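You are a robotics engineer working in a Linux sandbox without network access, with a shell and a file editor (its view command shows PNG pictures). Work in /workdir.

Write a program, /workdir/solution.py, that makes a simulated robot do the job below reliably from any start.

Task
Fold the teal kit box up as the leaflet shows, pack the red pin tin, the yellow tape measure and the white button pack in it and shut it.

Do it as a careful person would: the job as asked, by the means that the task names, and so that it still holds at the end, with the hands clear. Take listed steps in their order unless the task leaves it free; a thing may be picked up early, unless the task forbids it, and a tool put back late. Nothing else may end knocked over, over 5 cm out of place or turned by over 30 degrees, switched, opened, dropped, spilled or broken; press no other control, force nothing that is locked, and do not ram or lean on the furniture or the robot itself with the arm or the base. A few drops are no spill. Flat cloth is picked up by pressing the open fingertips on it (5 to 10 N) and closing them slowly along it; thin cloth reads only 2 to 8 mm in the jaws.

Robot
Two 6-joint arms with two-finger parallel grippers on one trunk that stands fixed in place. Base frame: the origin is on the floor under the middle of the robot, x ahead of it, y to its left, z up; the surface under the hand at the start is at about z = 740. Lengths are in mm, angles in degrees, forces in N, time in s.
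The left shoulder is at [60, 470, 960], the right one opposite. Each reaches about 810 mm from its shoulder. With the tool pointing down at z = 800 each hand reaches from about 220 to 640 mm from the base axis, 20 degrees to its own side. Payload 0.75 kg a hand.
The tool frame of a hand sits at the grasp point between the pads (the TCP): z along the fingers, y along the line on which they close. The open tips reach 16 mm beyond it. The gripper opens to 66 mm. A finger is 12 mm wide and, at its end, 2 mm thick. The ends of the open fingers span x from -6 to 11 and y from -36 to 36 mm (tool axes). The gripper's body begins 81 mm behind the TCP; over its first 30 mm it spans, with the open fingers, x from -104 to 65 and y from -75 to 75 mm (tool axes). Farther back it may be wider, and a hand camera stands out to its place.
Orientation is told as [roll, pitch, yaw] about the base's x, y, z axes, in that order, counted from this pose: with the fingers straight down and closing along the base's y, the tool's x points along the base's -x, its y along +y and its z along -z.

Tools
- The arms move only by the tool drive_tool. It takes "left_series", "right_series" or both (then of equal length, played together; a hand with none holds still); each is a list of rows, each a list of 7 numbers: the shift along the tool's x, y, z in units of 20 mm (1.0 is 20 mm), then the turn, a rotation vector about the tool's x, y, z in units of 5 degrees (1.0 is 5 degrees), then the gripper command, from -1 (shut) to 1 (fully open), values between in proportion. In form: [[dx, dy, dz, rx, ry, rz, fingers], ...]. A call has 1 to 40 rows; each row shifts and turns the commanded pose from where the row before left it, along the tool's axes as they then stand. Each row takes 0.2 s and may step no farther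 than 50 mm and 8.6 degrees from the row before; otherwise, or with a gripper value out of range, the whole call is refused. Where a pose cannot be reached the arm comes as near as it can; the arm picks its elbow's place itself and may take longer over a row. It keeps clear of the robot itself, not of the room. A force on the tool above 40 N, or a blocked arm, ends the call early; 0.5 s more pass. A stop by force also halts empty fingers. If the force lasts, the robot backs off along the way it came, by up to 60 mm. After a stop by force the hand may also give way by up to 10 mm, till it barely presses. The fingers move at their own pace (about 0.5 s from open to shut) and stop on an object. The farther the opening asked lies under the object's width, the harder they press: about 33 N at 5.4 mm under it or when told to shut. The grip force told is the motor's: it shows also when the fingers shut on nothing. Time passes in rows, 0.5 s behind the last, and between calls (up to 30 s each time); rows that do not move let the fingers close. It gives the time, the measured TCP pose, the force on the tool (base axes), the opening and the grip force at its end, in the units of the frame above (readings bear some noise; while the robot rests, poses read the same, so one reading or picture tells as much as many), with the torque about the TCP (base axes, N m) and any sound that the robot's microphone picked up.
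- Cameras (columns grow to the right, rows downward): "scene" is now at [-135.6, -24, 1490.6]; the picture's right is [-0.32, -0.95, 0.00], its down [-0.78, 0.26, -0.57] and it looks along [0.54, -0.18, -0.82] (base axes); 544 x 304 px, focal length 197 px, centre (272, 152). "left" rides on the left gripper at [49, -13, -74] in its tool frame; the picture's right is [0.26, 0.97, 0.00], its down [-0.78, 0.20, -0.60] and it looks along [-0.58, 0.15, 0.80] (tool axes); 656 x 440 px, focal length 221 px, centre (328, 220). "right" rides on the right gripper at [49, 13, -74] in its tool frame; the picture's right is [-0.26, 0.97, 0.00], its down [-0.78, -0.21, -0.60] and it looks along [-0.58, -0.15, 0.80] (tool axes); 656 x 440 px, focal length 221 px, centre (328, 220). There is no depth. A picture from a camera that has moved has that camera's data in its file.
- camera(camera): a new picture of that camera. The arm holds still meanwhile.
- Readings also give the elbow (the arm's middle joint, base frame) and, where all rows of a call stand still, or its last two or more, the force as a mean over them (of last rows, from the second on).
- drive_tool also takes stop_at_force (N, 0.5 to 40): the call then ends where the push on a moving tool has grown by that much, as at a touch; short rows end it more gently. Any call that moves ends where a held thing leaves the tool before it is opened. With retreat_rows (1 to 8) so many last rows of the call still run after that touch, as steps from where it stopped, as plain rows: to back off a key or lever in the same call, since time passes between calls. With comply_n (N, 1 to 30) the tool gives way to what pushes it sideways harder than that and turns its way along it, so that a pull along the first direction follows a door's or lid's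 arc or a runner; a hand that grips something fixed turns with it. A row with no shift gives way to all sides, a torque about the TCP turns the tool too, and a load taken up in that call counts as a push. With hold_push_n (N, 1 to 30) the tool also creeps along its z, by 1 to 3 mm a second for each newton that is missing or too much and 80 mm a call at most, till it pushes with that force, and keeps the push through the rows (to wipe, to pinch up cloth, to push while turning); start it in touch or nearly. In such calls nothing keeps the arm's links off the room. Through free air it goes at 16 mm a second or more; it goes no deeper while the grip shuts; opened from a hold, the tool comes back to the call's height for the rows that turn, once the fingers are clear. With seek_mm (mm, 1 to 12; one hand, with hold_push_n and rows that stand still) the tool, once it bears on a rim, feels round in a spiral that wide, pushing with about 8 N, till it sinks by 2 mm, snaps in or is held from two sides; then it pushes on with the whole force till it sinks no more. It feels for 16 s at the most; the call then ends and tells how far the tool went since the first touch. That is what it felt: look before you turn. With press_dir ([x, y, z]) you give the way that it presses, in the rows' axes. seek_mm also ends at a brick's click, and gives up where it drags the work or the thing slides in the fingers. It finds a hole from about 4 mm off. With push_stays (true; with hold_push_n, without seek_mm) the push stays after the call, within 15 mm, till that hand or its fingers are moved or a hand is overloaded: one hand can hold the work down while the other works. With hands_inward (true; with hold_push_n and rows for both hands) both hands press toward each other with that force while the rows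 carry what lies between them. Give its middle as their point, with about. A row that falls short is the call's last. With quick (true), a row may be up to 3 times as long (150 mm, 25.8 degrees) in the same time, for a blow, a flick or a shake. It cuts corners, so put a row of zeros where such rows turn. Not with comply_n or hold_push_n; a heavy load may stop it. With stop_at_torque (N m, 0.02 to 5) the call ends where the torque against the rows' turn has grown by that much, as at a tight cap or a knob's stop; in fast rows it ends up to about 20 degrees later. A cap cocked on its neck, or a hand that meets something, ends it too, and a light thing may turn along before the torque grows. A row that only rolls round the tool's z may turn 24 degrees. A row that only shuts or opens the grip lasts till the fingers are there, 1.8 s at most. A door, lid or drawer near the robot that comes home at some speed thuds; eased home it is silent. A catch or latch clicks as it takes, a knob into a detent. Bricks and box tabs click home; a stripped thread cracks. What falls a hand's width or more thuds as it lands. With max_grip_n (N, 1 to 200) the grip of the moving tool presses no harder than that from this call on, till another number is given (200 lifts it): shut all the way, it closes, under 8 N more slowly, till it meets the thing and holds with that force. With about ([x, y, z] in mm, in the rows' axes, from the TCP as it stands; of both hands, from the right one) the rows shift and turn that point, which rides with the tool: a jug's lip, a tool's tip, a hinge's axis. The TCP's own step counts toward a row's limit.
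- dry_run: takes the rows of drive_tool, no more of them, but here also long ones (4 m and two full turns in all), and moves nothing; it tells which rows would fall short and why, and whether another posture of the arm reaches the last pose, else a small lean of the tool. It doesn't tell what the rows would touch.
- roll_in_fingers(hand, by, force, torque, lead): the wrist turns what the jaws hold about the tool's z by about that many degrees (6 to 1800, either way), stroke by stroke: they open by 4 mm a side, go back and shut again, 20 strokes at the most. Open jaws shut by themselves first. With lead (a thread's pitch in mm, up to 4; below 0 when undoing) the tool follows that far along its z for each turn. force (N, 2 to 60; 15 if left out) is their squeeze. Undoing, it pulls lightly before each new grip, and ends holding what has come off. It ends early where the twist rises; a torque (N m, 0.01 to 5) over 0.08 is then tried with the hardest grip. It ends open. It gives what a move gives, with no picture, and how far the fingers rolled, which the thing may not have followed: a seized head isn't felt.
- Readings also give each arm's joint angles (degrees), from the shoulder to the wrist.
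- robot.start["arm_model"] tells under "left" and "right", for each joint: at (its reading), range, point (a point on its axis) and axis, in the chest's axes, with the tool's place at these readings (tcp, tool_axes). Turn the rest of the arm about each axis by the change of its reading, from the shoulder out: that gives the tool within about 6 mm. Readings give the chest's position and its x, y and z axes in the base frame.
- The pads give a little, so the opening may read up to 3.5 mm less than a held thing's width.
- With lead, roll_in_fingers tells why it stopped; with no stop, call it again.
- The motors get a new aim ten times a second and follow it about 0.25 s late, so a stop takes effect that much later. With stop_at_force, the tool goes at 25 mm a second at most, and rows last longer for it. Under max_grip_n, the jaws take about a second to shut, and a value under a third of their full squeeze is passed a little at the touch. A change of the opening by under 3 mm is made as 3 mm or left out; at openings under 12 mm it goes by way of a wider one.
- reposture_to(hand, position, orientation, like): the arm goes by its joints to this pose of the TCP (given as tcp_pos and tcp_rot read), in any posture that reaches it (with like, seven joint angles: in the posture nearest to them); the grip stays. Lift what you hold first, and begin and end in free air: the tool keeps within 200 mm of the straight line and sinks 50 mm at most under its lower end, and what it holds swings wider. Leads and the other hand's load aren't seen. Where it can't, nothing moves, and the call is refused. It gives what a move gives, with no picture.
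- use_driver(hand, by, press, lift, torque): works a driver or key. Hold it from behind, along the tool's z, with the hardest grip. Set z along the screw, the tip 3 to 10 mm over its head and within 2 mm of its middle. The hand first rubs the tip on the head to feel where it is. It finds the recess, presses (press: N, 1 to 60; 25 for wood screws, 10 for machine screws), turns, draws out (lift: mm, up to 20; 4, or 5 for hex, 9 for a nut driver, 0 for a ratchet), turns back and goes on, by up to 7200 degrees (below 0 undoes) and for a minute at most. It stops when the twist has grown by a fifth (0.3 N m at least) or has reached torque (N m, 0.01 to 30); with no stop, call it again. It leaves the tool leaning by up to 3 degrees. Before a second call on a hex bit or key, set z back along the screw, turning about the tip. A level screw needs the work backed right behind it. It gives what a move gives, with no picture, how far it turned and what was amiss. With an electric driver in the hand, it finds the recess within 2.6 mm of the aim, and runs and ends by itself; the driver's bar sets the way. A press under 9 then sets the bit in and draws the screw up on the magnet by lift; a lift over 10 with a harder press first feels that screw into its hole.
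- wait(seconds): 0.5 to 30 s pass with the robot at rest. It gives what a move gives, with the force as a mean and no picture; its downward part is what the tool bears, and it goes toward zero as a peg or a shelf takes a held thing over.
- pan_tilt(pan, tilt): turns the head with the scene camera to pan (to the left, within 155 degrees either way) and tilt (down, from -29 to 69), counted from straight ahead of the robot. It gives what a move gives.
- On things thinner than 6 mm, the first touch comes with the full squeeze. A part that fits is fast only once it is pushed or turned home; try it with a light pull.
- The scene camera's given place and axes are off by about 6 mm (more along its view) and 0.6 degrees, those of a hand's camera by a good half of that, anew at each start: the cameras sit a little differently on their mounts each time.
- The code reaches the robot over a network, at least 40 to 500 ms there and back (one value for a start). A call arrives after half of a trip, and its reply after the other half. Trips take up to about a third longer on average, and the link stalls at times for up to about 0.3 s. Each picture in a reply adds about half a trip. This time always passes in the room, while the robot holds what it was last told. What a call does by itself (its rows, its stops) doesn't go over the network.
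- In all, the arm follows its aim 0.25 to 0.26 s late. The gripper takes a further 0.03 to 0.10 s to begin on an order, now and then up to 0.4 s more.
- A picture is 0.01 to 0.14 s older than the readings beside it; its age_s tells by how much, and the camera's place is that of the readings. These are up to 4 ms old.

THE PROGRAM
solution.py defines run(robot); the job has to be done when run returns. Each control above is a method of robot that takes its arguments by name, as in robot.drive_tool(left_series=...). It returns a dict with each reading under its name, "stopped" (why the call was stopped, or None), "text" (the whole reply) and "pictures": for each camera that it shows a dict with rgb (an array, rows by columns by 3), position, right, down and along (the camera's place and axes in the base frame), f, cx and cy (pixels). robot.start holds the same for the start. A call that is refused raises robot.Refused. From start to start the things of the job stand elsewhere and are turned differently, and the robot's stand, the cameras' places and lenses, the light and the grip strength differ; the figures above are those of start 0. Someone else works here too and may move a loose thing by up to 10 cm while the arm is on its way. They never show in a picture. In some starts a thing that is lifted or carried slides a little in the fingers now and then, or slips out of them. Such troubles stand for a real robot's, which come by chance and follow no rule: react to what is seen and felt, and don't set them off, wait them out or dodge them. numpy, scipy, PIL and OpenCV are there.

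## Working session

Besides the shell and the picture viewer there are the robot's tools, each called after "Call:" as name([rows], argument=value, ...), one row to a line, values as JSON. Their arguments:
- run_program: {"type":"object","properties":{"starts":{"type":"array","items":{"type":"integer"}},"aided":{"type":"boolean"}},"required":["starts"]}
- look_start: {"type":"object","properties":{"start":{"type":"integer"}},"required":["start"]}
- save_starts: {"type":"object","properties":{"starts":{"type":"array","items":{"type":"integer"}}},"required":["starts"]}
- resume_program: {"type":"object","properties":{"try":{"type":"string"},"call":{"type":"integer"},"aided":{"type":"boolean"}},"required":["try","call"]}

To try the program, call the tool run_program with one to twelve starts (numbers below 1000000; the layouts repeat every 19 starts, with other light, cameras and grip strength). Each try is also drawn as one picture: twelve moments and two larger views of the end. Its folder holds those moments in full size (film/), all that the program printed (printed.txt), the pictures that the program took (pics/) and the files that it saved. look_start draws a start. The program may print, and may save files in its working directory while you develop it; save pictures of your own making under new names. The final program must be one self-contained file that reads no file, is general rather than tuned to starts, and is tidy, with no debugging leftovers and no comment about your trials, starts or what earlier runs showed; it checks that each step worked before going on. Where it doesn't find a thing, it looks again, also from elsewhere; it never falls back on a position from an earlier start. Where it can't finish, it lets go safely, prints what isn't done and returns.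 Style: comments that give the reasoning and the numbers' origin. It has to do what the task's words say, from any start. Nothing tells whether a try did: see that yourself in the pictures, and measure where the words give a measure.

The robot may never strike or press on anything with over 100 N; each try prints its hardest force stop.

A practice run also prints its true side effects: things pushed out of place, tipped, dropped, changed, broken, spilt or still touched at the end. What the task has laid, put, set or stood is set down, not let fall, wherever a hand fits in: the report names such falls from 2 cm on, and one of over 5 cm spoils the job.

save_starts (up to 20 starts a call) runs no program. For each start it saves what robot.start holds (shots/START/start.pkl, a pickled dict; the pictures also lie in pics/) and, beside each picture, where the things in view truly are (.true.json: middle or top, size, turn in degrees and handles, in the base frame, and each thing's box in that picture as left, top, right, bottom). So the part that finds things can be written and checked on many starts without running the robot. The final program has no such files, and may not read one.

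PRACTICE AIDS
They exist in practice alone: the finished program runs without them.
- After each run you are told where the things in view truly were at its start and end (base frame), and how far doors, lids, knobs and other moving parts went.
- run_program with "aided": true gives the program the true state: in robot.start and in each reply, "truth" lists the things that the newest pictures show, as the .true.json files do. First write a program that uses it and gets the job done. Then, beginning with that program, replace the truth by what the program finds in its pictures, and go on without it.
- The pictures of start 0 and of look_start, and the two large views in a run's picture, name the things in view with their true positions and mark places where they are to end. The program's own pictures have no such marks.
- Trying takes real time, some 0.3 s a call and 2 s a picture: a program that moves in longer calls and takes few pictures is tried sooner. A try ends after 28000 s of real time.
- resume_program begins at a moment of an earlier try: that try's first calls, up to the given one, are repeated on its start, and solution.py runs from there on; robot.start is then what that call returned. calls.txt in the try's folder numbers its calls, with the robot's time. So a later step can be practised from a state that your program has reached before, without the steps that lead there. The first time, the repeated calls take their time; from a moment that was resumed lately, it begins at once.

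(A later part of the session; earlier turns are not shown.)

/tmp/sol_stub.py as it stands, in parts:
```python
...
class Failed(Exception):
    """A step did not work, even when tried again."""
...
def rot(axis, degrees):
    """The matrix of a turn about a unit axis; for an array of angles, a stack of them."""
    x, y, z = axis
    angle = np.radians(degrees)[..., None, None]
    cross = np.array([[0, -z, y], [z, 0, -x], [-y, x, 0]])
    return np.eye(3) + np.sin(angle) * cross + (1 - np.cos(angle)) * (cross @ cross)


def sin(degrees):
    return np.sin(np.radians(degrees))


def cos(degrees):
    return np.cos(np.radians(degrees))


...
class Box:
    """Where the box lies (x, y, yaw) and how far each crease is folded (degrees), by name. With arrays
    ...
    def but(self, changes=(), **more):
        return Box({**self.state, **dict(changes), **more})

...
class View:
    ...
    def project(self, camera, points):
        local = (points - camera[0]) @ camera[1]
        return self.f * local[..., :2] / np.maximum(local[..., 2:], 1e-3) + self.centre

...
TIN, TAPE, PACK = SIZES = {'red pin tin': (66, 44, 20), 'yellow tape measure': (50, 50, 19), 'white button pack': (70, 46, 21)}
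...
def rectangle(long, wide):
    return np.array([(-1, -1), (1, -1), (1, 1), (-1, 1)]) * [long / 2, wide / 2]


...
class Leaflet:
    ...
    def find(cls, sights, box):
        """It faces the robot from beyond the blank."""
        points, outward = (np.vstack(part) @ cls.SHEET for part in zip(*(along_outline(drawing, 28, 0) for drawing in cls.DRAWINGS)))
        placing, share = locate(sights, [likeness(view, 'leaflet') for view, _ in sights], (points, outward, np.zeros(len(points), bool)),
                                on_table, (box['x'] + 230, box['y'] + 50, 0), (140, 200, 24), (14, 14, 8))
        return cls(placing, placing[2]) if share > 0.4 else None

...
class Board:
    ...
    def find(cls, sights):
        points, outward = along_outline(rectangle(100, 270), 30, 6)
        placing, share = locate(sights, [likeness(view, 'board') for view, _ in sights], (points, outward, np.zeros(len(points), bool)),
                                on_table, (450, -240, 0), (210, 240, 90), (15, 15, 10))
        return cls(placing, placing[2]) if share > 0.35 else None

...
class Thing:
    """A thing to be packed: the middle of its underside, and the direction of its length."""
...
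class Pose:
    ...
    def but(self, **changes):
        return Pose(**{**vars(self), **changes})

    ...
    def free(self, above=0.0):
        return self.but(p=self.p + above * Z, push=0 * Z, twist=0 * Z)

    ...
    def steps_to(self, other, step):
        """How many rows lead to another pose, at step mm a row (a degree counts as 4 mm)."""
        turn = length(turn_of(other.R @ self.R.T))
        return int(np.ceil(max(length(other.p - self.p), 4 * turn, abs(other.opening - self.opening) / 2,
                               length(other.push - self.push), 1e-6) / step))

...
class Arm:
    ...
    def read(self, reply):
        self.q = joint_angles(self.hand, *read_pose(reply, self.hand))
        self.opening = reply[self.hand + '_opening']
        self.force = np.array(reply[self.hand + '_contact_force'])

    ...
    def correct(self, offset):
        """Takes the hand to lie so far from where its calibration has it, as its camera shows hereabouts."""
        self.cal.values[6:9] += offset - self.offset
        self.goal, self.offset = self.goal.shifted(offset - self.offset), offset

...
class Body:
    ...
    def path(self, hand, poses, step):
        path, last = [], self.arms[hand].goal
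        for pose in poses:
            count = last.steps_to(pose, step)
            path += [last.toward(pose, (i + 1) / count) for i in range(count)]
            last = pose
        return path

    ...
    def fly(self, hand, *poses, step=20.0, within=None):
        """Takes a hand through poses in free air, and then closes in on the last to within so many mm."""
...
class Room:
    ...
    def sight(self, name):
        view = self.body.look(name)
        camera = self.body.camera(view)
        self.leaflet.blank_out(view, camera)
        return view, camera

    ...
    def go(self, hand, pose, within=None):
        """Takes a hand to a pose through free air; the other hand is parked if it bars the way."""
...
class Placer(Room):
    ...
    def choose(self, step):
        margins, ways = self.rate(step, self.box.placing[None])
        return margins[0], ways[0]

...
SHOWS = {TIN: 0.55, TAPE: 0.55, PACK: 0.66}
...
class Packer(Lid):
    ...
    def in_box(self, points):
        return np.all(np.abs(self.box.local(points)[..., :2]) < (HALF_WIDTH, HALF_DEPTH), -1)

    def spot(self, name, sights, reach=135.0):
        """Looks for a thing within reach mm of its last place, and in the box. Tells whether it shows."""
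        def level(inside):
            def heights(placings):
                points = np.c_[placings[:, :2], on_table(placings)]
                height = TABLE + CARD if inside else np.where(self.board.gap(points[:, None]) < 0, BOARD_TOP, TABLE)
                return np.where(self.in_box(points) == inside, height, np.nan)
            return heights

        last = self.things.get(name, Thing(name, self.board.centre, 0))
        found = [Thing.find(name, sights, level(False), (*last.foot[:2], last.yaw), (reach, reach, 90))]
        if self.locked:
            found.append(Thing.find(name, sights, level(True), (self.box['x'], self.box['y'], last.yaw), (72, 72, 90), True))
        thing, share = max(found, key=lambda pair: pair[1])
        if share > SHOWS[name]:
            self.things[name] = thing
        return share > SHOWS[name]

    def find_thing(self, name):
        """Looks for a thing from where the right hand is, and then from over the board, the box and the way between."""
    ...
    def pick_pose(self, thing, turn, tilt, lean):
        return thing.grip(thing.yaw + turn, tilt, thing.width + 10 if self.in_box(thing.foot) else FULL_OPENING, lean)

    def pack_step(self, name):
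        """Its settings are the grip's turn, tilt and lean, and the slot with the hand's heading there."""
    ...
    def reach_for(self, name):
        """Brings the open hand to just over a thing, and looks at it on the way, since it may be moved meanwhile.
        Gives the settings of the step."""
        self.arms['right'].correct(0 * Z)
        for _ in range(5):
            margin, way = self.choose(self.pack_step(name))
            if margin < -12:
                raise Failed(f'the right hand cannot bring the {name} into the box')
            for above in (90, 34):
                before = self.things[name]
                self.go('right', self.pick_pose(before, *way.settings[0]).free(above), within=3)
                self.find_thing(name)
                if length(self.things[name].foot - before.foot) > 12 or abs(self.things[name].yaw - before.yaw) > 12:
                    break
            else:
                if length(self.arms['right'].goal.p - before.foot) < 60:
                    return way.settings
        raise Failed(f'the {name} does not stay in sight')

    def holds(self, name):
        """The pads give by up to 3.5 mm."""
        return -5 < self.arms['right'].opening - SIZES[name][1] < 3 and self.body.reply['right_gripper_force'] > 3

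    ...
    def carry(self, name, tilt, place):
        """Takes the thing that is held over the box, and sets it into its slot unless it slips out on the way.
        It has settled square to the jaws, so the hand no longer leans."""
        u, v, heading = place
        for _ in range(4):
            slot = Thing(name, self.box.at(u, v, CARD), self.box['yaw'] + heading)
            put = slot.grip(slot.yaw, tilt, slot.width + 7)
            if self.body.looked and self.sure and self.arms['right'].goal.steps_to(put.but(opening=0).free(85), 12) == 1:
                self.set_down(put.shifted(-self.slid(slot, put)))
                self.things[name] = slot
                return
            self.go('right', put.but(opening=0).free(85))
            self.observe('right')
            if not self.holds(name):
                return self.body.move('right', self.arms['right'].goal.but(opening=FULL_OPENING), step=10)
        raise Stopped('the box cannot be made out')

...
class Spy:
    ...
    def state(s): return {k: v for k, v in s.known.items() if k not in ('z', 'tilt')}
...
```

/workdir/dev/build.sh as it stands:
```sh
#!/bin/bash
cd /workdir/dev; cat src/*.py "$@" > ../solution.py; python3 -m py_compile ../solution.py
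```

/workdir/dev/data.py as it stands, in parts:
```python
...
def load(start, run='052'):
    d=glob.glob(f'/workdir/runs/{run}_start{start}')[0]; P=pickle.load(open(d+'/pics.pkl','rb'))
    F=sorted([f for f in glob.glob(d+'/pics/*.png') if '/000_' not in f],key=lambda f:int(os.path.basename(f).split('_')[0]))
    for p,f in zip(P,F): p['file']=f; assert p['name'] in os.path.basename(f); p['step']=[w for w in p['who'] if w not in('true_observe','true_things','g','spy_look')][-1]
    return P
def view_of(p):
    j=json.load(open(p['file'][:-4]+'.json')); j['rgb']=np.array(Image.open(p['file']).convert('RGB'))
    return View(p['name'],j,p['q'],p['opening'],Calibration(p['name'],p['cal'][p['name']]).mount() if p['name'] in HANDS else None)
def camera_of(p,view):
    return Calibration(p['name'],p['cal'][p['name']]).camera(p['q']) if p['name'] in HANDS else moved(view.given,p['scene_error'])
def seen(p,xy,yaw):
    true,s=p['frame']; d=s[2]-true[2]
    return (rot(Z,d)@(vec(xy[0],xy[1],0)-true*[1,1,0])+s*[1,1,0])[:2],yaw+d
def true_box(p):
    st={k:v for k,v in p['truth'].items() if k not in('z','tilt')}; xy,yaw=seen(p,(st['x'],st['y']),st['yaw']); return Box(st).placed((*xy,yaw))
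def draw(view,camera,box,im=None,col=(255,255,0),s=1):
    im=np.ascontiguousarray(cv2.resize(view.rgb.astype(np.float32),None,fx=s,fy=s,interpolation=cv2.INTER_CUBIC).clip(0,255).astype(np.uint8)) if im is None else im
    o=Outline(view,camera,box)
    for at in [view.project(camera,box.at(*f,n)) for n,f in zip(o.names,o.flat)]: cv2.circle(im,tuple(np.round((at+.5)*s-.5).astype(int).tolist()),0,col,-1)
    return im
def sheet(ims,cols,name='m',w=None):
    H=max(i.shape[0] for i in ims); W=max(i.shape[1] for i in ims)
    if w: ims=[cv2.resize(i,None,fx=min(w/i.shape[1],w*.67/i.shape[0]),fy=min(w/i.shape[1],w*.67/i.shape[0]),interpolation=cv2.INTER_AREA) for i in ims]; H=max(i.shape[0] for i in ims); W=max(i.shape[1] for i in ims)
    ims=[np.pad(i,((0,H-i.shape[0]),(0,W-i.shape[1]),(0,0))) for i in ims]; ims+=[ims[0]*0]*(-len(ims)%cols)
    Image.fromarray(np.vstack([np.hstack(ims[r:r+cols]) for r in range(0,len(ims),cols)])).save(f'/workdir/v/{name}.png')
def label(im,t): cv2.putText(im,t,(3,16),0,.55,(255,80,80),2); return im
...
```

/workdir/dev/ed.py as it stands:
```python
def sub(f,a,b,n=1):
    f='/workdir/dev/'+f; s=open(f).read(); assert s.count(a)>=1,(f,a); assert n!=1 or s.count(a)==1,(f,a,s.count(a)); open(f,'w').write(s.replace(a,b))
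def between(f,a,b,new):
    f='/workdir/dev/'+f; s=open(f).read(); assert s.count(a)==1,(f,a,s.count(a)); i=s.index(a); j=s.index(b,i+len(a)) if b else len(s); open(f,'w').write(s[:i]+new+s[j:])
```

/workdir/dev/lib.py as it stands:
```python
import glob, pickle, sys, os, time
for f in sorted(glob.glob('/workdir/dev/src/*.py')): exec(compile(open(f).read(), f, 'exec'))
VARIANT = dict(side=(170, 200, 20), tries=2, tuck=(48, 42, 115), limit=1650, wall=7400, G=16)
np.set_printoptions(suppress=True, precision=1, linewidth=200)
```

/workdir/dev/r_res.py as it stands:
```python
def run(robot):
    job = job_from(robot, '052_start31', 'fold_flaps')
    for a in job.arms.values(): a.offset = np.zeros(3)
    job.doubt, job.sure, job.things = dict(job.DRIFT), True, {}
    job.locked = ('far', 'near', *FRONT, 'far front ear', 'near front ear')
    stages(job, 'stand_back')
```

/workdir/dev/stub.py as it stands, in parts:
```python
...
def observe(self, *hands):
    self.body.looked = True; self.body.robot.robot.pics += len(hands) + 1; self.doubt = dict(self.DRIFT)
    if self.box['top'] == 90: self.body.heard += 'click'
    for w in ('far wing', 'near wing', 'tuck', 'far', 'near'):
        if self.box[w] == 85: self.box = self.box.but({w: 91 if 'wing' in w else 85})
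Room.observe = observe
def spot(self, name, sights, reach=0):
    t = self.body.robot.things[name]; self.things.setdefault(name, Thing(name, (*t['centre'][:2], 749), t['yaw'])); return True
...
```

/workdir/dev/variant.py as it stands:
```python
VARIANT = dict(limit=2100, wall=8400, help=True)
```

```bash
cd /workdir/dev; cat /tmp/all.txt | cut -c1-200; ./lg 056 170 | grep -v "^ margin" | tail -75
```

```text
0 foot 487 calls 465 t 1108 pics 182 cpu 39 [278. 157.   0.] [[312,160,0],[330,160,0],[384,300,-10],[336,200,-5],[318,220,-15],[294,180,-15],[348,120,5],[324,120,-5],[318,120,-15],[324,100,-10]]
1 foot 467 calls 443 t 1057 pics 164 cpu 34 [302. 161.  16.] [[372,340,-15],[318,40,0],[336,60,0],[318,80,15],[336,80,5],[348,60,5],[354,40,-5]]
2 foot 604 calls 414 t 962 pics 140 cpu 24 [453.  83.   5.] [[432,100,5],[408,80,-10],[408,80,0],[378,60,-5]]
3 foot 494 calls 409 t 962 pics 136 cpu 18 [343.  57.  18.] [[384,220,0],[354,80,0],[360,80,-5]]
4 foot 469 calls 467 t 1154 pics 182 cpu 37 [300.   7.  26.] [[294,60,25],[366,320,-25],[288,20,-5],[318,220,-15],[288,180,-10],[324,120,15],[348,60,10],[360,60,10],[300,120,-20],[318,100,-10]]
5 foot 554 calls 408 t 954 pics 134 cpu 23 [403. 144.  -7.] [[378,100,0],[378,100,0],[354,80,-5]]
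6 foot 484 calls 448 t 1066 pics 172 cpu 33 [287.  42. -17.] [[336,100,5],[378,280,-15],[318,220,-15],[294,180,-15],[324,120,15],[354,100,10],[264,-40,-25],[312,-40,-15]]
7 foot 471 calls 453 t 1101 pics 172 cpu 32 [293.  81.  -5.] [[300,100,20],[366,340,-20],[318,200,0],[348,60,5],[348,120,10],[354,80,10],[360,60,10],[372,20,0]]
8 foot 524 calls 418 t 983 pics 142 cpu 17 [341. 162.  -5.] [[390,120,5],[372,120,0],[306,120,-5],[342,40,-10]]
16 foot 536 calls 410 t 968 pics 138 cpu 24 [385. 117.  -4.] [[372,120,20],[396,80,5],[384,40,5]]
9 foot 474 calls 417 t 992 pics 142 cpu 21 [304.  22.  27.] [[306,40,25],[366,-40,15],[354,0,5],[354,0,-5]]
failed in fold_sides Failed('there is no room on the table for the next step') t 125 wall 35
10 foot 481 calls 49 t 125 pics 20 cpu 14 [273. 165. -20.] [[312,180,-5]]
11 foot 605 calls 407 t 947 pics 134 cpu 19 [454.  84.   8.] [[432,100,5],[396,80,-15],[378,60,-5]]
12 foot 532 calls 400 t 926 pics 130 cpu 22 [381.  90.  17.] [[384,100,0],[378,60,-5]]
failed in lock_front Failed('there is no room on the table for the next step') t 453 wall 106
13 foot 525 calls 184 t 453 pics 68 cpu 31 [374. 157.   1.] [[396,120,5],[372,120,0],[366,220,0]]
14 foot 474 calls 426 t 1022 pics 148 cpu 23 [272.  -2.   3.] [[312,100,0],[300,160,25],[366,-40,15],[354,-20,5],[354,-20,-5]]
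15 foot 474 calls 460 t 1115 pics 176 cpu 33 [285.  55.  11.] [[312,100,0],[300,160,25],[360,340,-25],[294,20,-5],[300,240,-20],[294,180,-10],[342,120,5],[354,40,5],[354,20,-5]]
17 foot 487 calls 433 t 1038 pics 156 cpu 27 [289.  34.   8.] [[324,60,5],[372,300,-20],[318,220,-15],[342,120,5],[354,60,5],[378,60,0]]
failed in lock_front Failed('there is no room on the table for the next step') t 496 wall 225
18 foot 485 calls 201 t 496 pics 86 cpu 36 [282. 136. -15.] [[330,140,5],[360,140,15],[294,200,-5],[354,120,5],[354,220,10]]
 525 go l [38 103 90] e[0.6 1.4 0.9] F[-7 4 0] o25 g0 | x=425 y=-28 yaw=-5 z=742 in=88.4 Nf=89.6 N=89.3 to=90.8 fr=89.4 Nb=75.6 F=89.3 Nw=89.9 Ff=89.6 Fb=74.9 Fw=89.9 tu=
 526 go r [-7 -52 119] e[-6.9 2.2 -6.2] F[-5 -4 2] o0 g25 | 
 -> 529 lr 0.74/644 [-1.6 -0.6 0.8] [-0. -1.3 0.1] x=425 y=-28 yaw=-5 in=88.4 Nf=89.6 N=89.3 to=90.8 fr=89.4 Nb=75.6 F=89.3 Nw=89.9 Ff=89.6 Fb=74.9 Fw=89.9 tu=61.9 
>push_ear far back ear 55
 530 go r [-3 -54 65] e[-2.9 0.9 -1.] F[-5 -4 3] o0 g26 | 
 531 go r [-1 -53 65] e[-1.1 1.1 -0.6] F[-2 -1 0] o0 g25 | 
 532 press r [-1 -55 52] e[-1.4 -0.9 -3.5] F[2 4 25] o0 g25 | z=743 tilt=1 ba=-1.1
 533 push_ear l [38 102 26] e[0.2 -1.1 2.] F[-4 2 2] o25 g0 | in=84.9 to=94.3
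 534 push_ear l [38 102 25] e[0.7 -1. 1.1] F[2 -1 2] o25 g0 | 
 535 push_ear l [33 88 19] e[-0.7 -0.5 -3.4] F[6 -2 -4] o19 g0 | y=-29 Fb=79.2
 536 push_ear l [32 72 17] e[-2.2 -0.3 -3.3] F[7 -4 -5] o16 g0 | x=424 z=742 Fb=96.7
 537 push_ear l [37 55 20] e[-0.1 -1.4 2.4] F[-5 5 4] o16 g0 | tilt=0 Fb=116.7
 538 push_ear l [47 44 17] e[2.7 1.8 2.5] F[-7 5 2] o16 g0 | Fb=135
 539 push_ear l [60 35 14] e[4.2 3.8 0.9] F[-7 6 2] o16 g0 | Fb=156.5
 540 push_ear l [73 29 12] e[3.1 4.2 0.1] F[-12 10 4] o16 g0 | x=426 y=-30 yaw=-6 z=741 ba=-0 Fb=172
 541 push_ear l [74 29 12] e[3.6 3.8 0.2] F[-3 3 2] o16 g0 | z=742
 542 push_ear l [33 100 39] e[-10.4 -9.6 -3.2] F[7 -4 -4] o25 g0 | Fb=95
 543 push_ear l [34 103 93] e[-3.4 0.6 -5.] F[-1 0 -3] o25 g0 | 
 544 let_go r [0 -56 78] e[2.2 0.8 1.] F[5 4 -4] o0 g25 | x=427
 -> 547 lr 0.75/593 [-1.3 -0.3 0.9] [-0. -1.2 0.2] x=427 y=-30 yaw=-6 in=84.2 Nf=89.6 N=89.8 to=95 fr=89.5 Nb=75.6 F=89.8 Nw=89.9 Ff=89.6 Fb=95 Fw=89.9 tu=61.9 
 548 go l [-35 101 91] e[2.1 -1. 2.] F[7 -4 -3] o25 g0 | 
 549 go r [2 -55 127] e[2.2 -0.6 1.3] F[5 4 -4] o0 g26 | 
 -> 552 lr 0.77/657 [-2. 0.8 0.6] [0.4 -1.3 0.2] x=427 y=-30 yaw=-6 in=84.2 Nf=89.6 N=89.8 to=95 fr=89.5 Nb=75.6 F=89.8 Nw=89.9 Ff=89.6 Fb=95 Fw=89.9 tu=61.9 
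>push_ear near back ear 55
 553 go r [-1 -55 66] e[-1.5 0.1 0.4] F[-3 -3 2] o0 g25 | 
 554 press r [-3 -56 52] e[-2.7 -1.2 -3.4] F[1 2 26] o0 g25 | x=426
 555 push_ear l [-38 101 26] e[-0.4 -1.3 2.1] F[-5 3 2] o25 g0 | 
 556 push_ear l [-36 101 25] e[1.4 -2.1 1.1] F[-1 1 2] o25 g0 | 
 557 push_ear l [-40 102 24] e[-2.4 -1. 0.4] F[-3 1 2] o25 g0 | 
 558 push_ear l [-36 102 25] e[1.6 -1.1 1.1] F[2 -3 -1] o25 g0 | 
 559 push_ear l [-35 102 24] e[2.3 -0.7 0.6] F[5 -2 -3] o25 g0 | 
 560 push_ear l [-33 90 21] e[0.9 1.8 -1.8] F[-6 4 3] o19 g0 | Nb=78.3
 561 push_ear l [-35 72 19] e[-1. 0. -1.8] F[-6 4 3] o16 g0 | Nb=98.1
 562 push_ear l [-38 55 17] e[-0.9 -1.5 -0.9] F[-8 5 2] o16 g0 | Nb=118.1
 563 push_ear l [-49 39 13] e[-3.9 -3.4 -1.5] F[-6 6 4] o16 g0 | Nb=141.1
 564 push_ear l [-57 30 12] e[-1.3 -1.2 -1.1] F[-7 7 4] o16 g0 | Nb=155.4
 565 push_ear l [-70 26 11] e[0.3 1.6 -0.9] F[-8 6 3] o16 g0 | Nb=171.4
 566 push_ear l [-70 26 10] e[0.2 1.3 -1.9] F[6 -4 -3] o16 g0 | 
 567 push_ear l [-39 104 44] e[1.4 2.9 3.2] F[3 -2 -5] o25 g0 | Nb=94.6
 568 push_ear l [-36 105 101] e[0.6 3. -1.3] F[0 0 -4] o25 g0 | 
 569 let_go r [-3 -56 75] e[-0.2 -0.3 -1.8] F[5 4 -4] o0 g26 | 
 -> 572 lr 0.77/583 [-2. 0.5 0.2] [0. -1.8 -0.3] x=426 y=-30 yaw=-6 in=84.1 Nf=89.6 N=89.8 to=95.1 fr=89.5 Nb=94.6 F=89.8 Nw=89.9 Ff=89.6 Fb=95 Fw=89.9 tu=61.9 
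Traceback (most recent call last):
 File "solution.py", line 2618, in stages
 getattr(job, name)(); save(job, name); pickle.dump(PICS, open('pics.pkl', 'wb'))
 ~~~~~~~~~~~~~~~~~~^^
 File "solution.py", line 2477, in stand_back
 self.fold_back([*map(self.pack_step, SIZES), shut_step])
 ~~~~~~~~~~~~~~^^^^^^^^^^^^^^^^^^^^^^^^^^^^^^^^^^^^^^^^^^
 File "solution.py", line 2173, in fold_back
 self.raise_back(*self.get_ready(back_step, (), also))
 ~~~~~~~~~~~~~~^^^^^^^^^^^^^^^^^^^^^
 File "solution.py", line 1504, in get_ready
 if self.make_room([step, *also], later, slides):
 ~~~~~~~~~~~~~~^^^^^^^^^^^^^^^^^^^^^^^^^^^^^^
 File "solution.py", line 1480, in make_room
 File "solution.py", line 1480, in <genexpr>
 File "solution.py", line 2562, in spy_choose
 r = _choose(self, step); log(' margin', step.__qualname__.split('.')[0], round(r[0], 1)); return r
 File "solution.py", line 1391, in choose
 File "solution.py", line 1372, in rate
 for way in step(self.box.placed(0 * Z)):
 ~~~~^^^^^^^^^^^^^^^^^^^^^^^^
 File "solution.py", line 2121, in back_step
 yield Way((wing, hold), {'left': lifting * (box['back'] < 18) + pushing, 'right': [hold.free(80), hold]},
 ~~~~~~~~^~~~~~~~~~~~~~~~~~~~
TypeError: can't multiply sequence by non-int of type 'numpy.bool'

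 573 withdraw l [-37 113 112] e[-1.7 0. -1.6] F[7 -5 -3] o35 g0 | 
 574 withdraw l [-38 114 132] e[-2.4 0.4 -1.8] F[-1 0 -4] o35 g0 | 
 575 withdraw r [-4 -69 82] e[-0.4 0.5 -1.4] F[5 5 -4] o10 g0 | 
 576 withdraw r [-4 -69 101] e[0. 0.2 -1.8] F[4 4 -5] o10 g0 | 
failed in stand_back TypeError("can't multiply sequence by non-int of type 'numpy.bool'") t 1174 wall 5264
```

```bash
cd /workdir/dev; ./lg 056 150 | head -12; python3 - <<'EOF'
exec(open('/workdir/dev/ed.py').read())
sub('src/h_lid.py',"{'left': lifting * (box['back'] < 18) + pushing,","{'left': lifting + pushing if box['back'] < 18 else pushing,")
f='src/i_pack.py'
sub(f,"    def spot(self, name, sights, reach=135.0):\n","    def spot(self, name, sights, reach, hidden=0.0):\n")
sub(f,'''and in the box. Tells whether it shows."""''','''and in the box. Tells whether it shows, but for a hidden share."""''')
sub(f,'''        if share > SHOWS[name]:
            self.things[name] = thing
        return share > SHOWS[name]
''','''        shows = share > SHOWS[name] * (1 - hidden)
        if shows:
            self.things[name] = thing
        return shows
''')
sub(f,"        if self.locked:\n            found.append","        if reach > 50 or self.in_box(last.foot):\n            found.append")
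between(f,"        self.arms['right'].correct(0 * Z)\n        for _ in range(5):","    def holds",'''        self.arms['right'].correct(0 * Z)
        for attempt in range(5):
            (margin, way), before = self.choose(self.pack_step(name)), self.things[name]
            if margin < -12:
                raise Failed(f'the right hand cannot bring the {name} into the box')
            self.go('right', self.pick_pose(before, *way.settings[0]).free(90))
            self.find_thing(name)
            pick = self.pick_pose(self.things[name], *way.settings[0])
            if self.arms['right'].goal.steps_to(pick.free(90), 30) == 1:
                self.body.fly('right', pick.free(36), within=2)
                # From so near, the fingers hide a part of it.
                if self.spot(name, [self.sight('right')], 9, 0.3) or attempt:
                    return way.settings
        raise Failed(f'the {name} does not stay in sight')

''')
sub(f,"put.but(opening=0).free(85), 12) == 1","put.but(opening=0).free(85), 20) == 1")
sub(f,"        found = [Thing.find(name, sights, level(False), (*last.foot[:2], last.yaw), (reach, reach, 90))]\n        if reach > 50 or self.in_box(last.foot):\n            found.append(Thing.find(name, sights, level(True), (self.box['x'], self.box['y'], last.yaw), (72, 72, 90), True))\n",
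"""        found = [Thing.find(name, sights, level(inside), (*middle[:2], last.yaw), (span, span, 90), inside)
                 for inside, middle, span in ((False, last.foot, reach), (True, self.box.origin, 72)) if reach > 100 or inside == self.in_box(last.foot)]
""")
sub('stub.py',"def spot(self, name, sights, reach=0):","def spot(self, name, sights, *a):")
sub('stub.py',"    self.body.looked = True;","    self.box = Box({k: np.float64(v) for k, v in self.box.state.items()}); self.body.looked = True;")
EOF
./build.sh spy.py truth.py variant.py r.py; cp ../solution.py /tmp/sol_stub.py; python3 stub.py 12 | cut -c1-200;  ./build.sh spy.py truth.py variant.py r_res.py
```

```text
/workdir/runs/056_start31
 thing red pin tin True [399.0, -268.0, 759.0] -66.0 0 err [0.5 0.9 0. 0.1]
 thing yellow tape measure True [487.0, -237.0, 758.0] -91.0 0 err [1.7 1.7 0. -88.8]
 thing white button pack True [572.0, -207.0, 759.0] -75.0 0 err [4.3 1.8 0. 0.5]
 margin ear_step 7.6
 margin ear_step 7.6
 525 go l [38 103 90] e[0.6 1.4 0.9] F[-7 4 0] o25 g0 | x=425 y=-28 yaw=-5 z=742 in=88.4 Nf=89.6 N=89.3 to=90.8 fr=89.4 Nb=75.6 F=89.3 Nw=89.9 Ff=89.6
 526 go r [-7 -52 119] e[-6.9 2.2 -6.2] F[-5 -4 2] o0 g25 | 
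 -> 529 lr 0.74/644 [-1.6 -0.6 0.8] [-0. -1.3 0.1] x=425 y=-28 yaw=-5 in=88.4 Nf=89.6 N=89.3 to=90.8 fr=89.4 Nb=75.6 F=89.3 Nw=89.9 Ff=89.6 Fb=74.9 Fw
 margin ear_step 7.6
 margin ear_step 7.6
>push_ear far back ear 55
done t 926 wall 23
12 foot 532 calls 400 t 926 pics 130 cpu 23 [381.  90.  17.] [[384, 100, 0], [378, 60, -5]]
```

```bash
cd /workdir/dev; echo "VARIANT = dict(limit=1560, wall=1700, help=True)" > variant.py; ./build.sh spy.py truth.py variant.py r_res.py; uptime
```

```text
 12:16:13 up  5:01,  0 users,  load average: 0.36, 0.09, 0.03
```

Call:
resume_program(try="052_start31", call=519, aided=true)

```text
start 31: the program ran to its end; ended at 1387 s after 190 calls; force stops 0; side effects: kb buttons is still touched; picture: runs/057_start31/film.png
truly, at the start (base frame, mm): teal kit box middle [381.0, 90.0, 741.0], turned 17.0 degrees; red pin tin middle [402.0, -267.0, 759.0], turned -68.0 degrees; teal kit box inside top [381.0, 91.0, 743.0], turned 17.0 degrees; yellow tape measure middle [487.0, -237.0, 758.0], turned -91.0 degrees; white button pack middle [572.0, -207.0, 759.0], turned -75.0 degrees; notions board middle [487.0, -237.0, 744.0], turned -71.0 degrees; teal kit box inner wall middle [427.0, -63.0, 741.0], turned to -0.0 degrees (shut 90.0, open 0.0); teal kit box left front ear middle [301.0, -42.0, 741.0], turned to -0.0 degrees (shut 90.0, open 0.0); teal kit box left side middle [271.0, 57.0, 741.0], turned to 0.0 degrees (shut 90.0, open 0.0); teal kit box wall top middle [419.0, -36.0, 741.0], turned to -0.0 degrees (shut 90.0, open 0.0); teal kit box front wall middle [410.0, -8.0, 741.0], turned to -0.0 degrees (shut 90.0, open 0.0); teal kit box left back ear middle [242.0, 154.0, 741.0], turned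 to 0.0 degrees (shut 90.0, open 0.0); teal kit box back wall middle [352.0, 188.0, 741.0], turned to -0.0 degrees (shut 90.0, open 0.0); teal kit box right side middle [491.0, 123.0, 741.0], turned to -0.0 degrees (shut 90.0, open 0.0); teal kit box left lid wing middle [223.0, 254.0, 741.0], turned to 0.0 degrees (shut 90.0, open 0.0); teal kit box right front ear middle [520.0, 24.0, 741.0], turned to -0.0 degrees (shut 90.0, open 0.0)
truly, at the end (base frame, mm): teal kit box middle [431.0, -32.0, 741.0], turned -9.0 degrees; red pin tin middle [405.0, -2.0, 753.0], turned -99.0 degrees; teal kit box inside top [431.0, -30.0, 743.0], turned -9.0 degrees; yellow tape measure middle [423.0, -72.0, 752.0], turned -54.0 degrees; white button pack middle [464.0, -15.0, 754.0], turned -99.0 degrees; teal kit box right back ear middle [502.0, 28.0, 767.0], turned to 95.2 degrees (shut 90.0, open 0.0); teal kit box right side middle [519.0, -46.0, 767.0], turned to 89.8 degrees (shut 90.0, open 0.0); teal kit box back wall middle [446.0, 64.0, 758.0], turned to 38.6 degrees (shut 90.0, open 0.0); teal kit box left back ear middle [382.0, 48.0, 767.0], turned to 94.1 degrees (shut 90.0, open 0.0); teal kit box wall top middle [419.0, -104.0, 792.0], turned to 94.8 degrees (shut 90.0, open 0.0); teal kit box left side middle [343.0, -18.0, 767.0], turned to 89.8 degrees (shut 90.0, open 0.0); teal kit box lid middle [457.0, 131.0, 826.0], turned to 9.2 degrees (shut 90.0, open 0.0); teal kit box right lid wing middle [539.0, 105.0, 842.0], turned to 89.9 degrees (shut 90.0, open 0.0); teal kit box left lid wing middle [372.0, 132.0, 842.0], turned to 90.0 degrees (shut 90.0, open 0.0); notions board middle [487.0, -237.0, 744.0], turned -71.0 degrees; teal kit box lid flap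 middle [464.0, 173.0, 900.0], turned to 56.9 degrees (shut 90.0, open 0.0)
truly, parts that move: teal kit box inner wall turns from 90 (shut) to 0 (open) degrees: -0 at the start, -0 to 88.4 on the way, 84.4 at the end; teal kit box left front ear turns from 90 (shut) to 0 (open) degrees: -0 at the start, -0 to -0 on the way, -0 at the end; teal kit box left side turns from 90 (shut) to 0 (open) degrees: 0 at the start, 0 to 89.8 on the way, 89.8 at the end; teal kit box wall top turns from 90 (shut) to 0 (open) degrees: -0 at the start, -0 to 95 on the way, 94.8 at the end; teal kit box front wall turns from 90 (shut) to 0 (open) degrees: -0 at the start, -0 to 89.5 on the way, 89.5 at the end; teal kit box left back ear turns from 90 (shut) to 0 (open) degrees: 0 at the start, 0 to 172 on the way, 94.1 at the end; teal kit box back wall turns from 90 (shut) to 0 (open) degrees: -0 at the start, -1.1 to 90.6 on the way, 38.6 at the end; teal kit box right side turns from 90 (shut) to 0 (open) degrees: -0 at the start, -0 to 89.8 on the way, 89.8 at the end
failed in pack_all RuntimeError('time cap') t 1386 wall 1705
```

```bash
cd /workdir/dev; ./lg 057 150 | grep -v "^ margin" | awk '/>raise_back|>best_pl/{f=1} f' | sed 's/\.\([] ]\)/\1/g' | cut -c1-135 | awk '/^ ->/{print substr($0,1,60) substr($0,index($0,"ERR")>0?index($0,"ERR"):1000); next} 1' | head -150 | grep -v "^ *File\|^ *~\|^ *\^"
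```

```text
>raise_back near wing
 577 go r [-3 10 11] e[-2.9 2.1 -1.7] F[-1 0 2] o0 g26 | 
 578 go r [-1 8 10] e[-1.1 -0.2 -2.4] F[4 5 -4] o0 g26 | 
 579 go r [-1 8 13] e[-0.8 0.5 -0] F[3 5 -4] o0 g26 | 
 580 press r [1 9 4] e[1.5 0.8 1.3] F[-3 -1 20] o0 g25 | z=741
 581 lift_lid l [-83 192 55] e[1.7 -3.2 0.2] F[0 0 2] o28 g0 | 
 582 lift_lid l [-86 194 54] e[-1 -0.5 -0.8] F[3 -2 -5] o28 g0 | 
 583 lift_lid l [-85 193 23] e[-0.7 -2.3 0.3] F[0 0 2] o28 g0 | 
 584 lift_lid l [-85 193 23] e[0.1 -1.5 0.2] F[4 -3 0] o2 g15 | y=-31
 585 lift_lid l [-79 169 80] e[5.3 0.7 1.8] F[-5 1 -6] o2 g15 | x=428 y=-29 yaw=-8 z=742 ba=32.2 Nw=87.9 li=-1.6
 586 lift_lid l [-78 118 115] e[6.7 0.1 1.4] F[-9 11 -8] o3 g13 | tilt=1 ba=62.7 Nw=89.3
 587 lift_lid l [-73 180 133] e[5.4 8.7 0.5] F[1 1 -4] o30 g0 | z=741 tilt=0 ba=20.8 li=-0.5
 588 go l [-7 285 75] e[-6.7 -7 -1.6] F[-5 1 4] o0 g26 | 
 -> 591 lr 0.68/377 [0.7 1.1 -1.9] [0.1 -0.4 -0.1] x=428 y=-
 592 raise_back l [0 251 61] e[-0.5 -1.9 6.9] F[-7 6 6] o0 g26 | y=-30 ba=23
 593 raise_back l [1 254 56] e[0.5 0.4 1.4] F[-3 4 4] o0 g26 | x=429 y=-31 yaw=-9 ba=21.6
 594 raise_back l [-1 188 129] e[-1.1 -1.6 0.7] F[0 1 -4] o0 g26 | y=-32 ba=48.7 li=5
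 595 raise_back l [4 98 172] e[4 3.2 3] F[-6 3 0] o0 g26 | ba=79.1 li=8.7
 596 raise_back l [8 24 160] e[7.8 7.2 6.4] F[-13 12 5] o0 g26 | x=430 ba=90.6 li=27.1 tu=56.9
 597 raise_back l [-2 241 134] e[-9.3 -7.8 -7.4] F[7 0 -4] o0 g26 | y=-33 ba=39 li=9.3
 598 let_go r [7 8 83] e[1.5 0.3 0.2] F[-1 0 -4] o0 g25 | y=-32 z=742
 -> 601 lr 0.59/381 [-2.5 6 -0.7] [-2.6 -4 -1] x=430 y=-32 y
 HELP ['back', 'lid', 'x']
CHECKPOINT stand_back call 601 t 1225.5 x=430 y=-32 yaw=-9 in=84.4 Nf=89.6 N=89.8 to=94.8 fr=89.5 Nb=94.1 ba=38.9 F=89.8 Nw=90 Ff=89.6 
 602 go l [-189 536 246] e[-2.5 8.2 -13.6] F[4 2 1] o64 g0 | 
>bring red pin tin
 603 go r [9 -235 107] e[2.1 2.3 3.9] F[5 5 -2] o66 g0 | 
 thing red pin tin True [399.0, -268.0, 759.0] -66.0 0 err [-0.3 0.3 0 -0]
 605 reach_for r [5 -235 49] e[-0.9 2.6 0.1] F[1 1 3] o66 g0 | 
 606 reach_for r [6 -237 48] e[-0.2 0.3 -0.7] F[1 0 2] o66 g0 | 
 thing red pin tin True [399.0, -268.0, 759.0] -66.0 0 err [-0.9 0.3 0 -0]
 608 bring r [6 -237 44] e[0.6 0.9 0.7] F[1 1 2] o66 g0 | 
 609 bring r [5 -237 13] e[-0.2 1 -0.1] F[1 1 3] o66 g0 | 
 610 bring r [4 -239 12] e[-1.6 -1.3 -1.3] F[3 3 0] o43 g10 | 
 611 bring r [4 -240 98] e[-1.1 -2.2 -0.3] F[-1 -1 -5] o43 g10 | 
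 612 go r [-32 26 89] e[-0.9 -0 -2.8] F[-6 -12 0] o43 g10 | 
 -> 614 r 0.78/537 [-0.6 -1.1 -0.1] x=430 y=-32 yaw=-9 in=84
>slid
<slid [0 0 0] cpu 0.1
 616 set_down r [-27 24 62] e[3.7 -1.8 -2.5] F[-1 -2 2] o43 g10 | 
 617 set_down r [-31 24 60] e[0.2 -1.9 -5] F[7 15 -3] o43 g9 | 
 618 set_down r [-31 25 64] e[0.5 -0.7 -1.3] F[7 14 -2] o43 g9 | 
 619 set_down r [-30 26 66] e[0.8 0.4 0.9] F[6 13 -2] o43 g9 | 
 620 set_down r [-32 25 15] e[-0.5 -1.1 -0.5] F[-2 -5 1] o43 g10 | 
 621 set_down r [-31 25 6] e[0.1 -0.5 -1.4] F[-8 -14 4] o43 g10 | z=741
 622 set_down r [-30 26 5] e[0.5 0.5 -0.1] F[6 12 -3] o51 g0 | 
 623 set_down r [-30 25 102] e[1 -0.9 0.2] F[-1 -1 -3] o51 g0 | 
 -> 625 r 0.77/556 [-0.5 -0.9 -1.4] x=430 y=-32 yaw=-9 in=84
 thing red pin tin True [405.0, -2.0, 753.0] -99.0 0 err [-1.4 -0.2 -0.1 -0.2]
>bring yellow tape measure
 627 go r [90 -192 104] e[0.2 -1.1 1.3] F[6 6 -2] o64 g0 | 
 thing yellow tape measure True [487.0, -237.0, 758.0] -91.0 0 err [-0.5 -0.3 0 -88.8]
 629 reach_for r [87 -192 51] e[-1.8 1.6 2] F[1 1 2] o64 g0 | 
 630 reach_for r [89 -193 49] e[0.5 0.1 0] F[-7 -5 1] o64 g0 | 
 thing yellow tape measure True [487.0, -237.0, 758.0] -91.0 0 err [-1.3 0.3 0 -88.8]
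 632 bring r [88 -193 44] e[0.8 0.4 1] F[2 0 3] o64 g0 | 
 633 bring r [87 -192 13] e[-0.7 0.7 -0.5] F[2 1 1] o64 g0 | 
 634 bring r [86 -193 11] e[-1.1 0.3 -1.6] F[0 -1 2] o48 g10 | 
 635 bring r [87 -193 96] e[-0.4 0.1 -2] F[-1 0 -4] o48 g10 | 
 636 go r [-1 -34 93] e[-1 -0.5 0.8] F[-6 -10 0] o48 g10 | 
 -> 638 r 0.64/443 [0.1 0.6 -1.2] x=430 y=-32 yaw=-9 in=84.4
>slid
<slid [-0 -0 0] cpu 0.1
 640 set_down r [0 -33 66] e[0.2 0.3 0.9] F[0 2 1] o48 g10 | 
 641 set_down r [0 -34 15] e[-0 -0.9 -0.8] F[1 1 3] o48 g10 | 
 642 set_down r [-1 -36 5] e[-0.8 -2.5 -2.1] F[-5 -6 6] o48 g10 | 
 643 set_down r [1 -36 5] e[1.3 -0.1 -0.2] F[6 9 -3] o57 g0 | 
 644 set_down r [1 -34 101] e[1.5 -1.4 -0.6] F[1 0 -4] o57 g0 | 
 -> 646 r 0.59/459 [-0 0.7 -0.4] x=430 y=-32 yaw=-9 in=84.4 
 thing yellow tape measure True [424.0, -68.0, 752.0] -54.0 0 err [-0.3 0.1 -0.1 -45.1]
>bring white button pack
 648 go r [169 -144 103] e[1.7 -1.7 0] F[-11 -6 0] o64 g0 | 
 thing white button pack True [572.0, -207.0, 759.0] -75.0 0 err [-0.9 1.4 0 -0]
 650 reach_for r [162 -146 42] e[-1.7 1.5 -6.6] F[1 2 3] o64 g0 | 
 651 reach_for r [163 -149 46] e[-0.9 -1.1 -3.2] F[11 7 -3] o64 g0 | 
 652 reach_for r [163 -150 46] e[-1.3 -2.8 -2.8] F[-2 -2 -3] o64 g0 | 
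 653 reach_for r [165 -149 49] e[0.6 -1.3 -0.5] F[2 0 -4] o64 g0 | 
 thing white button pack True [572.0, -207.0, 759.0] -75.0 0 err [-2.7 5 0 0.5]
 655 bring r [161 -144 44] e[-0.7 0.3 0.9] F[-1 -1 2] o64 g0 | 
 656 bring r [161 -144 13] e[-0.6 0.4 -0.5] F[-1 0 2] o64 g0 | 
 657 bring r [160 -144 13] e[-1.7 0.7 -0.5] F[4 3 0] o45 g10 | 
 658 bring r [163 -144 100] e[1.2 0 2.3] F[-2 -1 -4] o45 g9 | 
 659 go r [29 24 91] e[-2.2 -2.1 -0.9] F[-8 -11 0] o45 g10 | 
 -> 661 r 0.70/481 [-0.6 0.3 -0.5] x=430 y=-32 yaw=-9 in=84.
>slid
<slid [-0 0 -0] cpu 0.1
 663 set_down r [30 27 66] e[-0.7 0.5 0.7] F[-1 0 3] o45 g10 | 
 664 set_down r [30 28 18] e[-1 1.7 1.5] F[-5 -6 4] o45 g10 | 
 665 set_down r [30 28 17] e[-1.1 1.8 1.1] F[-2 -2 4] o45 g10 | 
 666 set_down r [30 27 15] e[-0.7 0.5 -1] F[-4 -6 4] o45 g9 | 
 667 set_down r [31 28 13] e[0.5 2 6] F[-6 -7 15] o45 g10 | 
 668 set_down r [33 28 12] e[1.7 0 -1.4] F[-7 -9 1] o53 g0 | x=431
 669 set_down r [33 25 101] e[2.1 -1 -1.5] F[0 0 -4] o53 g0 | 
 -> 671 r 0.73/526 [-0.4 0.6 -0.4] x=431 y=-32 yaw=-9 in=84.
 thing white button pack False [466.0, -21.0, 753.0] -99.0 0 err
 673 go r [41 -200 174] e[3.2 0 4.3] F[8 6 -1] o66 g0 | 
 thing white button pack True [466.0, -21.0, 753.0] -99.0 0 err [0.3 1 -0.1 0]
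>bring white button pack
 676 go r [31 18 94] e[-2.1 -1.2 -2.7] F[-9 -11 0] o57 g0 | 
 thing white button pack False [466.0, -21.0, 753.0] -99.0 0 err
 678 go r [36 -202 170] e[-1.9 -1.3 0] F[6 5 0] o66 g0 | 
 thing white button pack True [466.0, -21.0, 753.0] -99.0 0 err [1.2 2.2 -0.1 -1.4]
 681 go r [29 20 93] e[-4.5 0.1 -3.8] F[-7 -11 0] o57 g0 | 
 thing white button pack True [466.0, -21.0, 753.0] -99.0 0 err [13.8 16 -0.1 -84.4]
 683 go r [49 34 99] e[3.1 -0.3 1.4] F[-2 -3 1] o57 g0 | 
 thing white button pack False [466.0, -21.0, 753.0] -99.0 0 err
 685 go r [35 -200 169] e[-2.2 0.9 -0.8] F[6 6 -1] o66 g0 | 
 thing white button pack True [466.0, -21.0, 753.0] -99.0 0 err [1.2 4.9 -0.1 0.2]
 688 go r [32 19 94] e[-1.2 -3.4 -2.6] F[-6 -7 1] o57 g0 | 
 thing white button pack False [466.0, -21.0, 753.0] -99.0 0 err
 690 go r [37 -203 172] e[-0.6 -2.8 2.1] F[6 5 -1] o66 g0 | 
 thing white button pack True [466.0, -21.0, 753.0] -99.0 0 err [1.2 5.3 -0.1 0.2]
 693 go r [32 24 96] e[-0.8 0.5 -1.4] F[-2 -4 1] o57 g0 | 
 thing white button pack True [466.0, -21.0, 753.0] -99.0 0 err [1.3 2.1 -0.1 0.2]
 695 reach_for r [29 23 42] e[-4.3 2.6 -0.7] F[-1 1 2] o57 g0 | 
 696 reach_for r [33 21 42] e[-0.4 0.8 -0.7] F[-8 -10 1] o57 g0 | 
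 thing white button pack True [466.0, -21.0, 753.0] -99.0 0 err [1.2 2.3 -0.1 0.2]
 698 bring r [33 21 37] e[-0 0.7 -0.5] F[1 2 2] o57 g0 | 
 699 bring r [32 20 7] e[-1.5 -0.4 0.1] F[-2 -1 2] o57 g0 | 
 700 bring r [33 19 4] e[-0.2 -0.9 -2.7] F[-2 -2 2] o45 g10 | 
 701 bring r [35 19 92] e[1.7 -1.3 0.5] F[-1 0 -4] o45 g9 | 
 702 go r [35 24 93] e[4.1 -1.9 1.5] F[-9 -13 -1] o45 g9 | 
 -> 704 r 0.70/484 [0.1 0.1 -0.6] x=431 y=-32 yaw=-9 in=84.4
>slid
<slid [0 0 0] cpu 0.1
 706 set_down r [31 25 66] e[-0.3 -0.8 0.5] F[0 0 3] o45 g10 | 
 707 set_down r [29 25 13] e[-1.7 -0.8 -2.7] F[-4 -5 2] o45 g10 | 
 708 set_down r [31 27 17] e[-0.2 0.3 1] F[10 13 -3] o45 g10 | 
Traceback (most recent call last):
```

```bash
cd /workdir/dev; cat > x5.py <<'EOF'
exec(open('/workdir/dev/data.py').read())
def load2(run):
    d=glob.glob(f'/workdir/runs/{run}*')[0]; P=pickle.load(open(d+'/pics.pkl','rb'))
    F=sorted([f for f in glob.glob(d+'/pics/*.png') if '/000_' not in f],key=lambda f:int(os.path.basename(f).split('_')[0]))[-len(P):]
    for p,f in zip(P,F): p['file']=f; assert p['name'] in os.path.basename(f)
    return {p['n']:p for p in P}
def outline(im,v,c,th,col):
    o=rectangle(th.length,th.width) if th.length>th.width else 25*np.array([(cos(a),sin(a)) for a in range(0,360,24)])
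    for h in (0,th.height):
        px=v.project(c,th.foot+np.c_[o,np.full(len(o),h)]@rot(Z,th.yaw).T); cv2.polylines(im,[np.round(px*16).astype(np.int32)],True,col,1,cv2.LINE_AA,4)
if __name__=='__main__':
  P=load2('057'); ims=[]
  for n in (649,654,672,682,686,697):
    p=P[n]; v=view_of(p); c=camera_of(p,v); t=p['things'][PACK]; xy,y=seen(p,t['centre'],t['yaw']); im=v.rgb.copy()
    outline(im,v,c,Thing(PACK,(*xy,t['foot_top_z'][0]),y),(255,0,0)); ims.append(label(im[:330,100:560].copy(),str(n)))
  for n in (599,600,601):
    p=P[n]; v=view_of(p); c=camera_of(p,v); ims.append(label(cv2.resize(draw(v,c,true_box(p)),(460,330)),str(n)))
  sheet(ims,3)
EOF
python3 x5.py; grep -e "-> 601" -e "-> 591" ../runs/057*/log.txt | sed 's/  */ /g' | cut -c1-330
```

```text
 -> 591 lr 0.68/377 [ 0.7 1.1 -1.9] [ 0.1 -0.4 -0.1] x=428 y=-29 yaw=-8 in=84.3 Nf=89.6 N=89.8 to=94.8 fr=89.5 Nb=94.1 ba=20.8 F=89.8 Nw=90 Ff=89.6 Fb=95.2 Fw=89.9 tu=61.8 ERR Nw 84/90 
 -> 601 lr 0.59/381 [-2.5 6. -0.7] [-2.6 -4. -1. ] x=430 y=-32 yaw=-9 in=84.4 Nf=89.6 N=89.8 to=94.8 fr=89.5 Nb=94.1 ba=38.9 F=89.8 Nw=90 Ff=89.6 li=9.2 Fb=95.2 Fw=89.9 tu=56.9 ERR ba 15/39 li 37/9 tu 65/57 Fw 99/90 Nb 105/94 Nw 82/90 x 448/430 y -36/-31 BAD
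```

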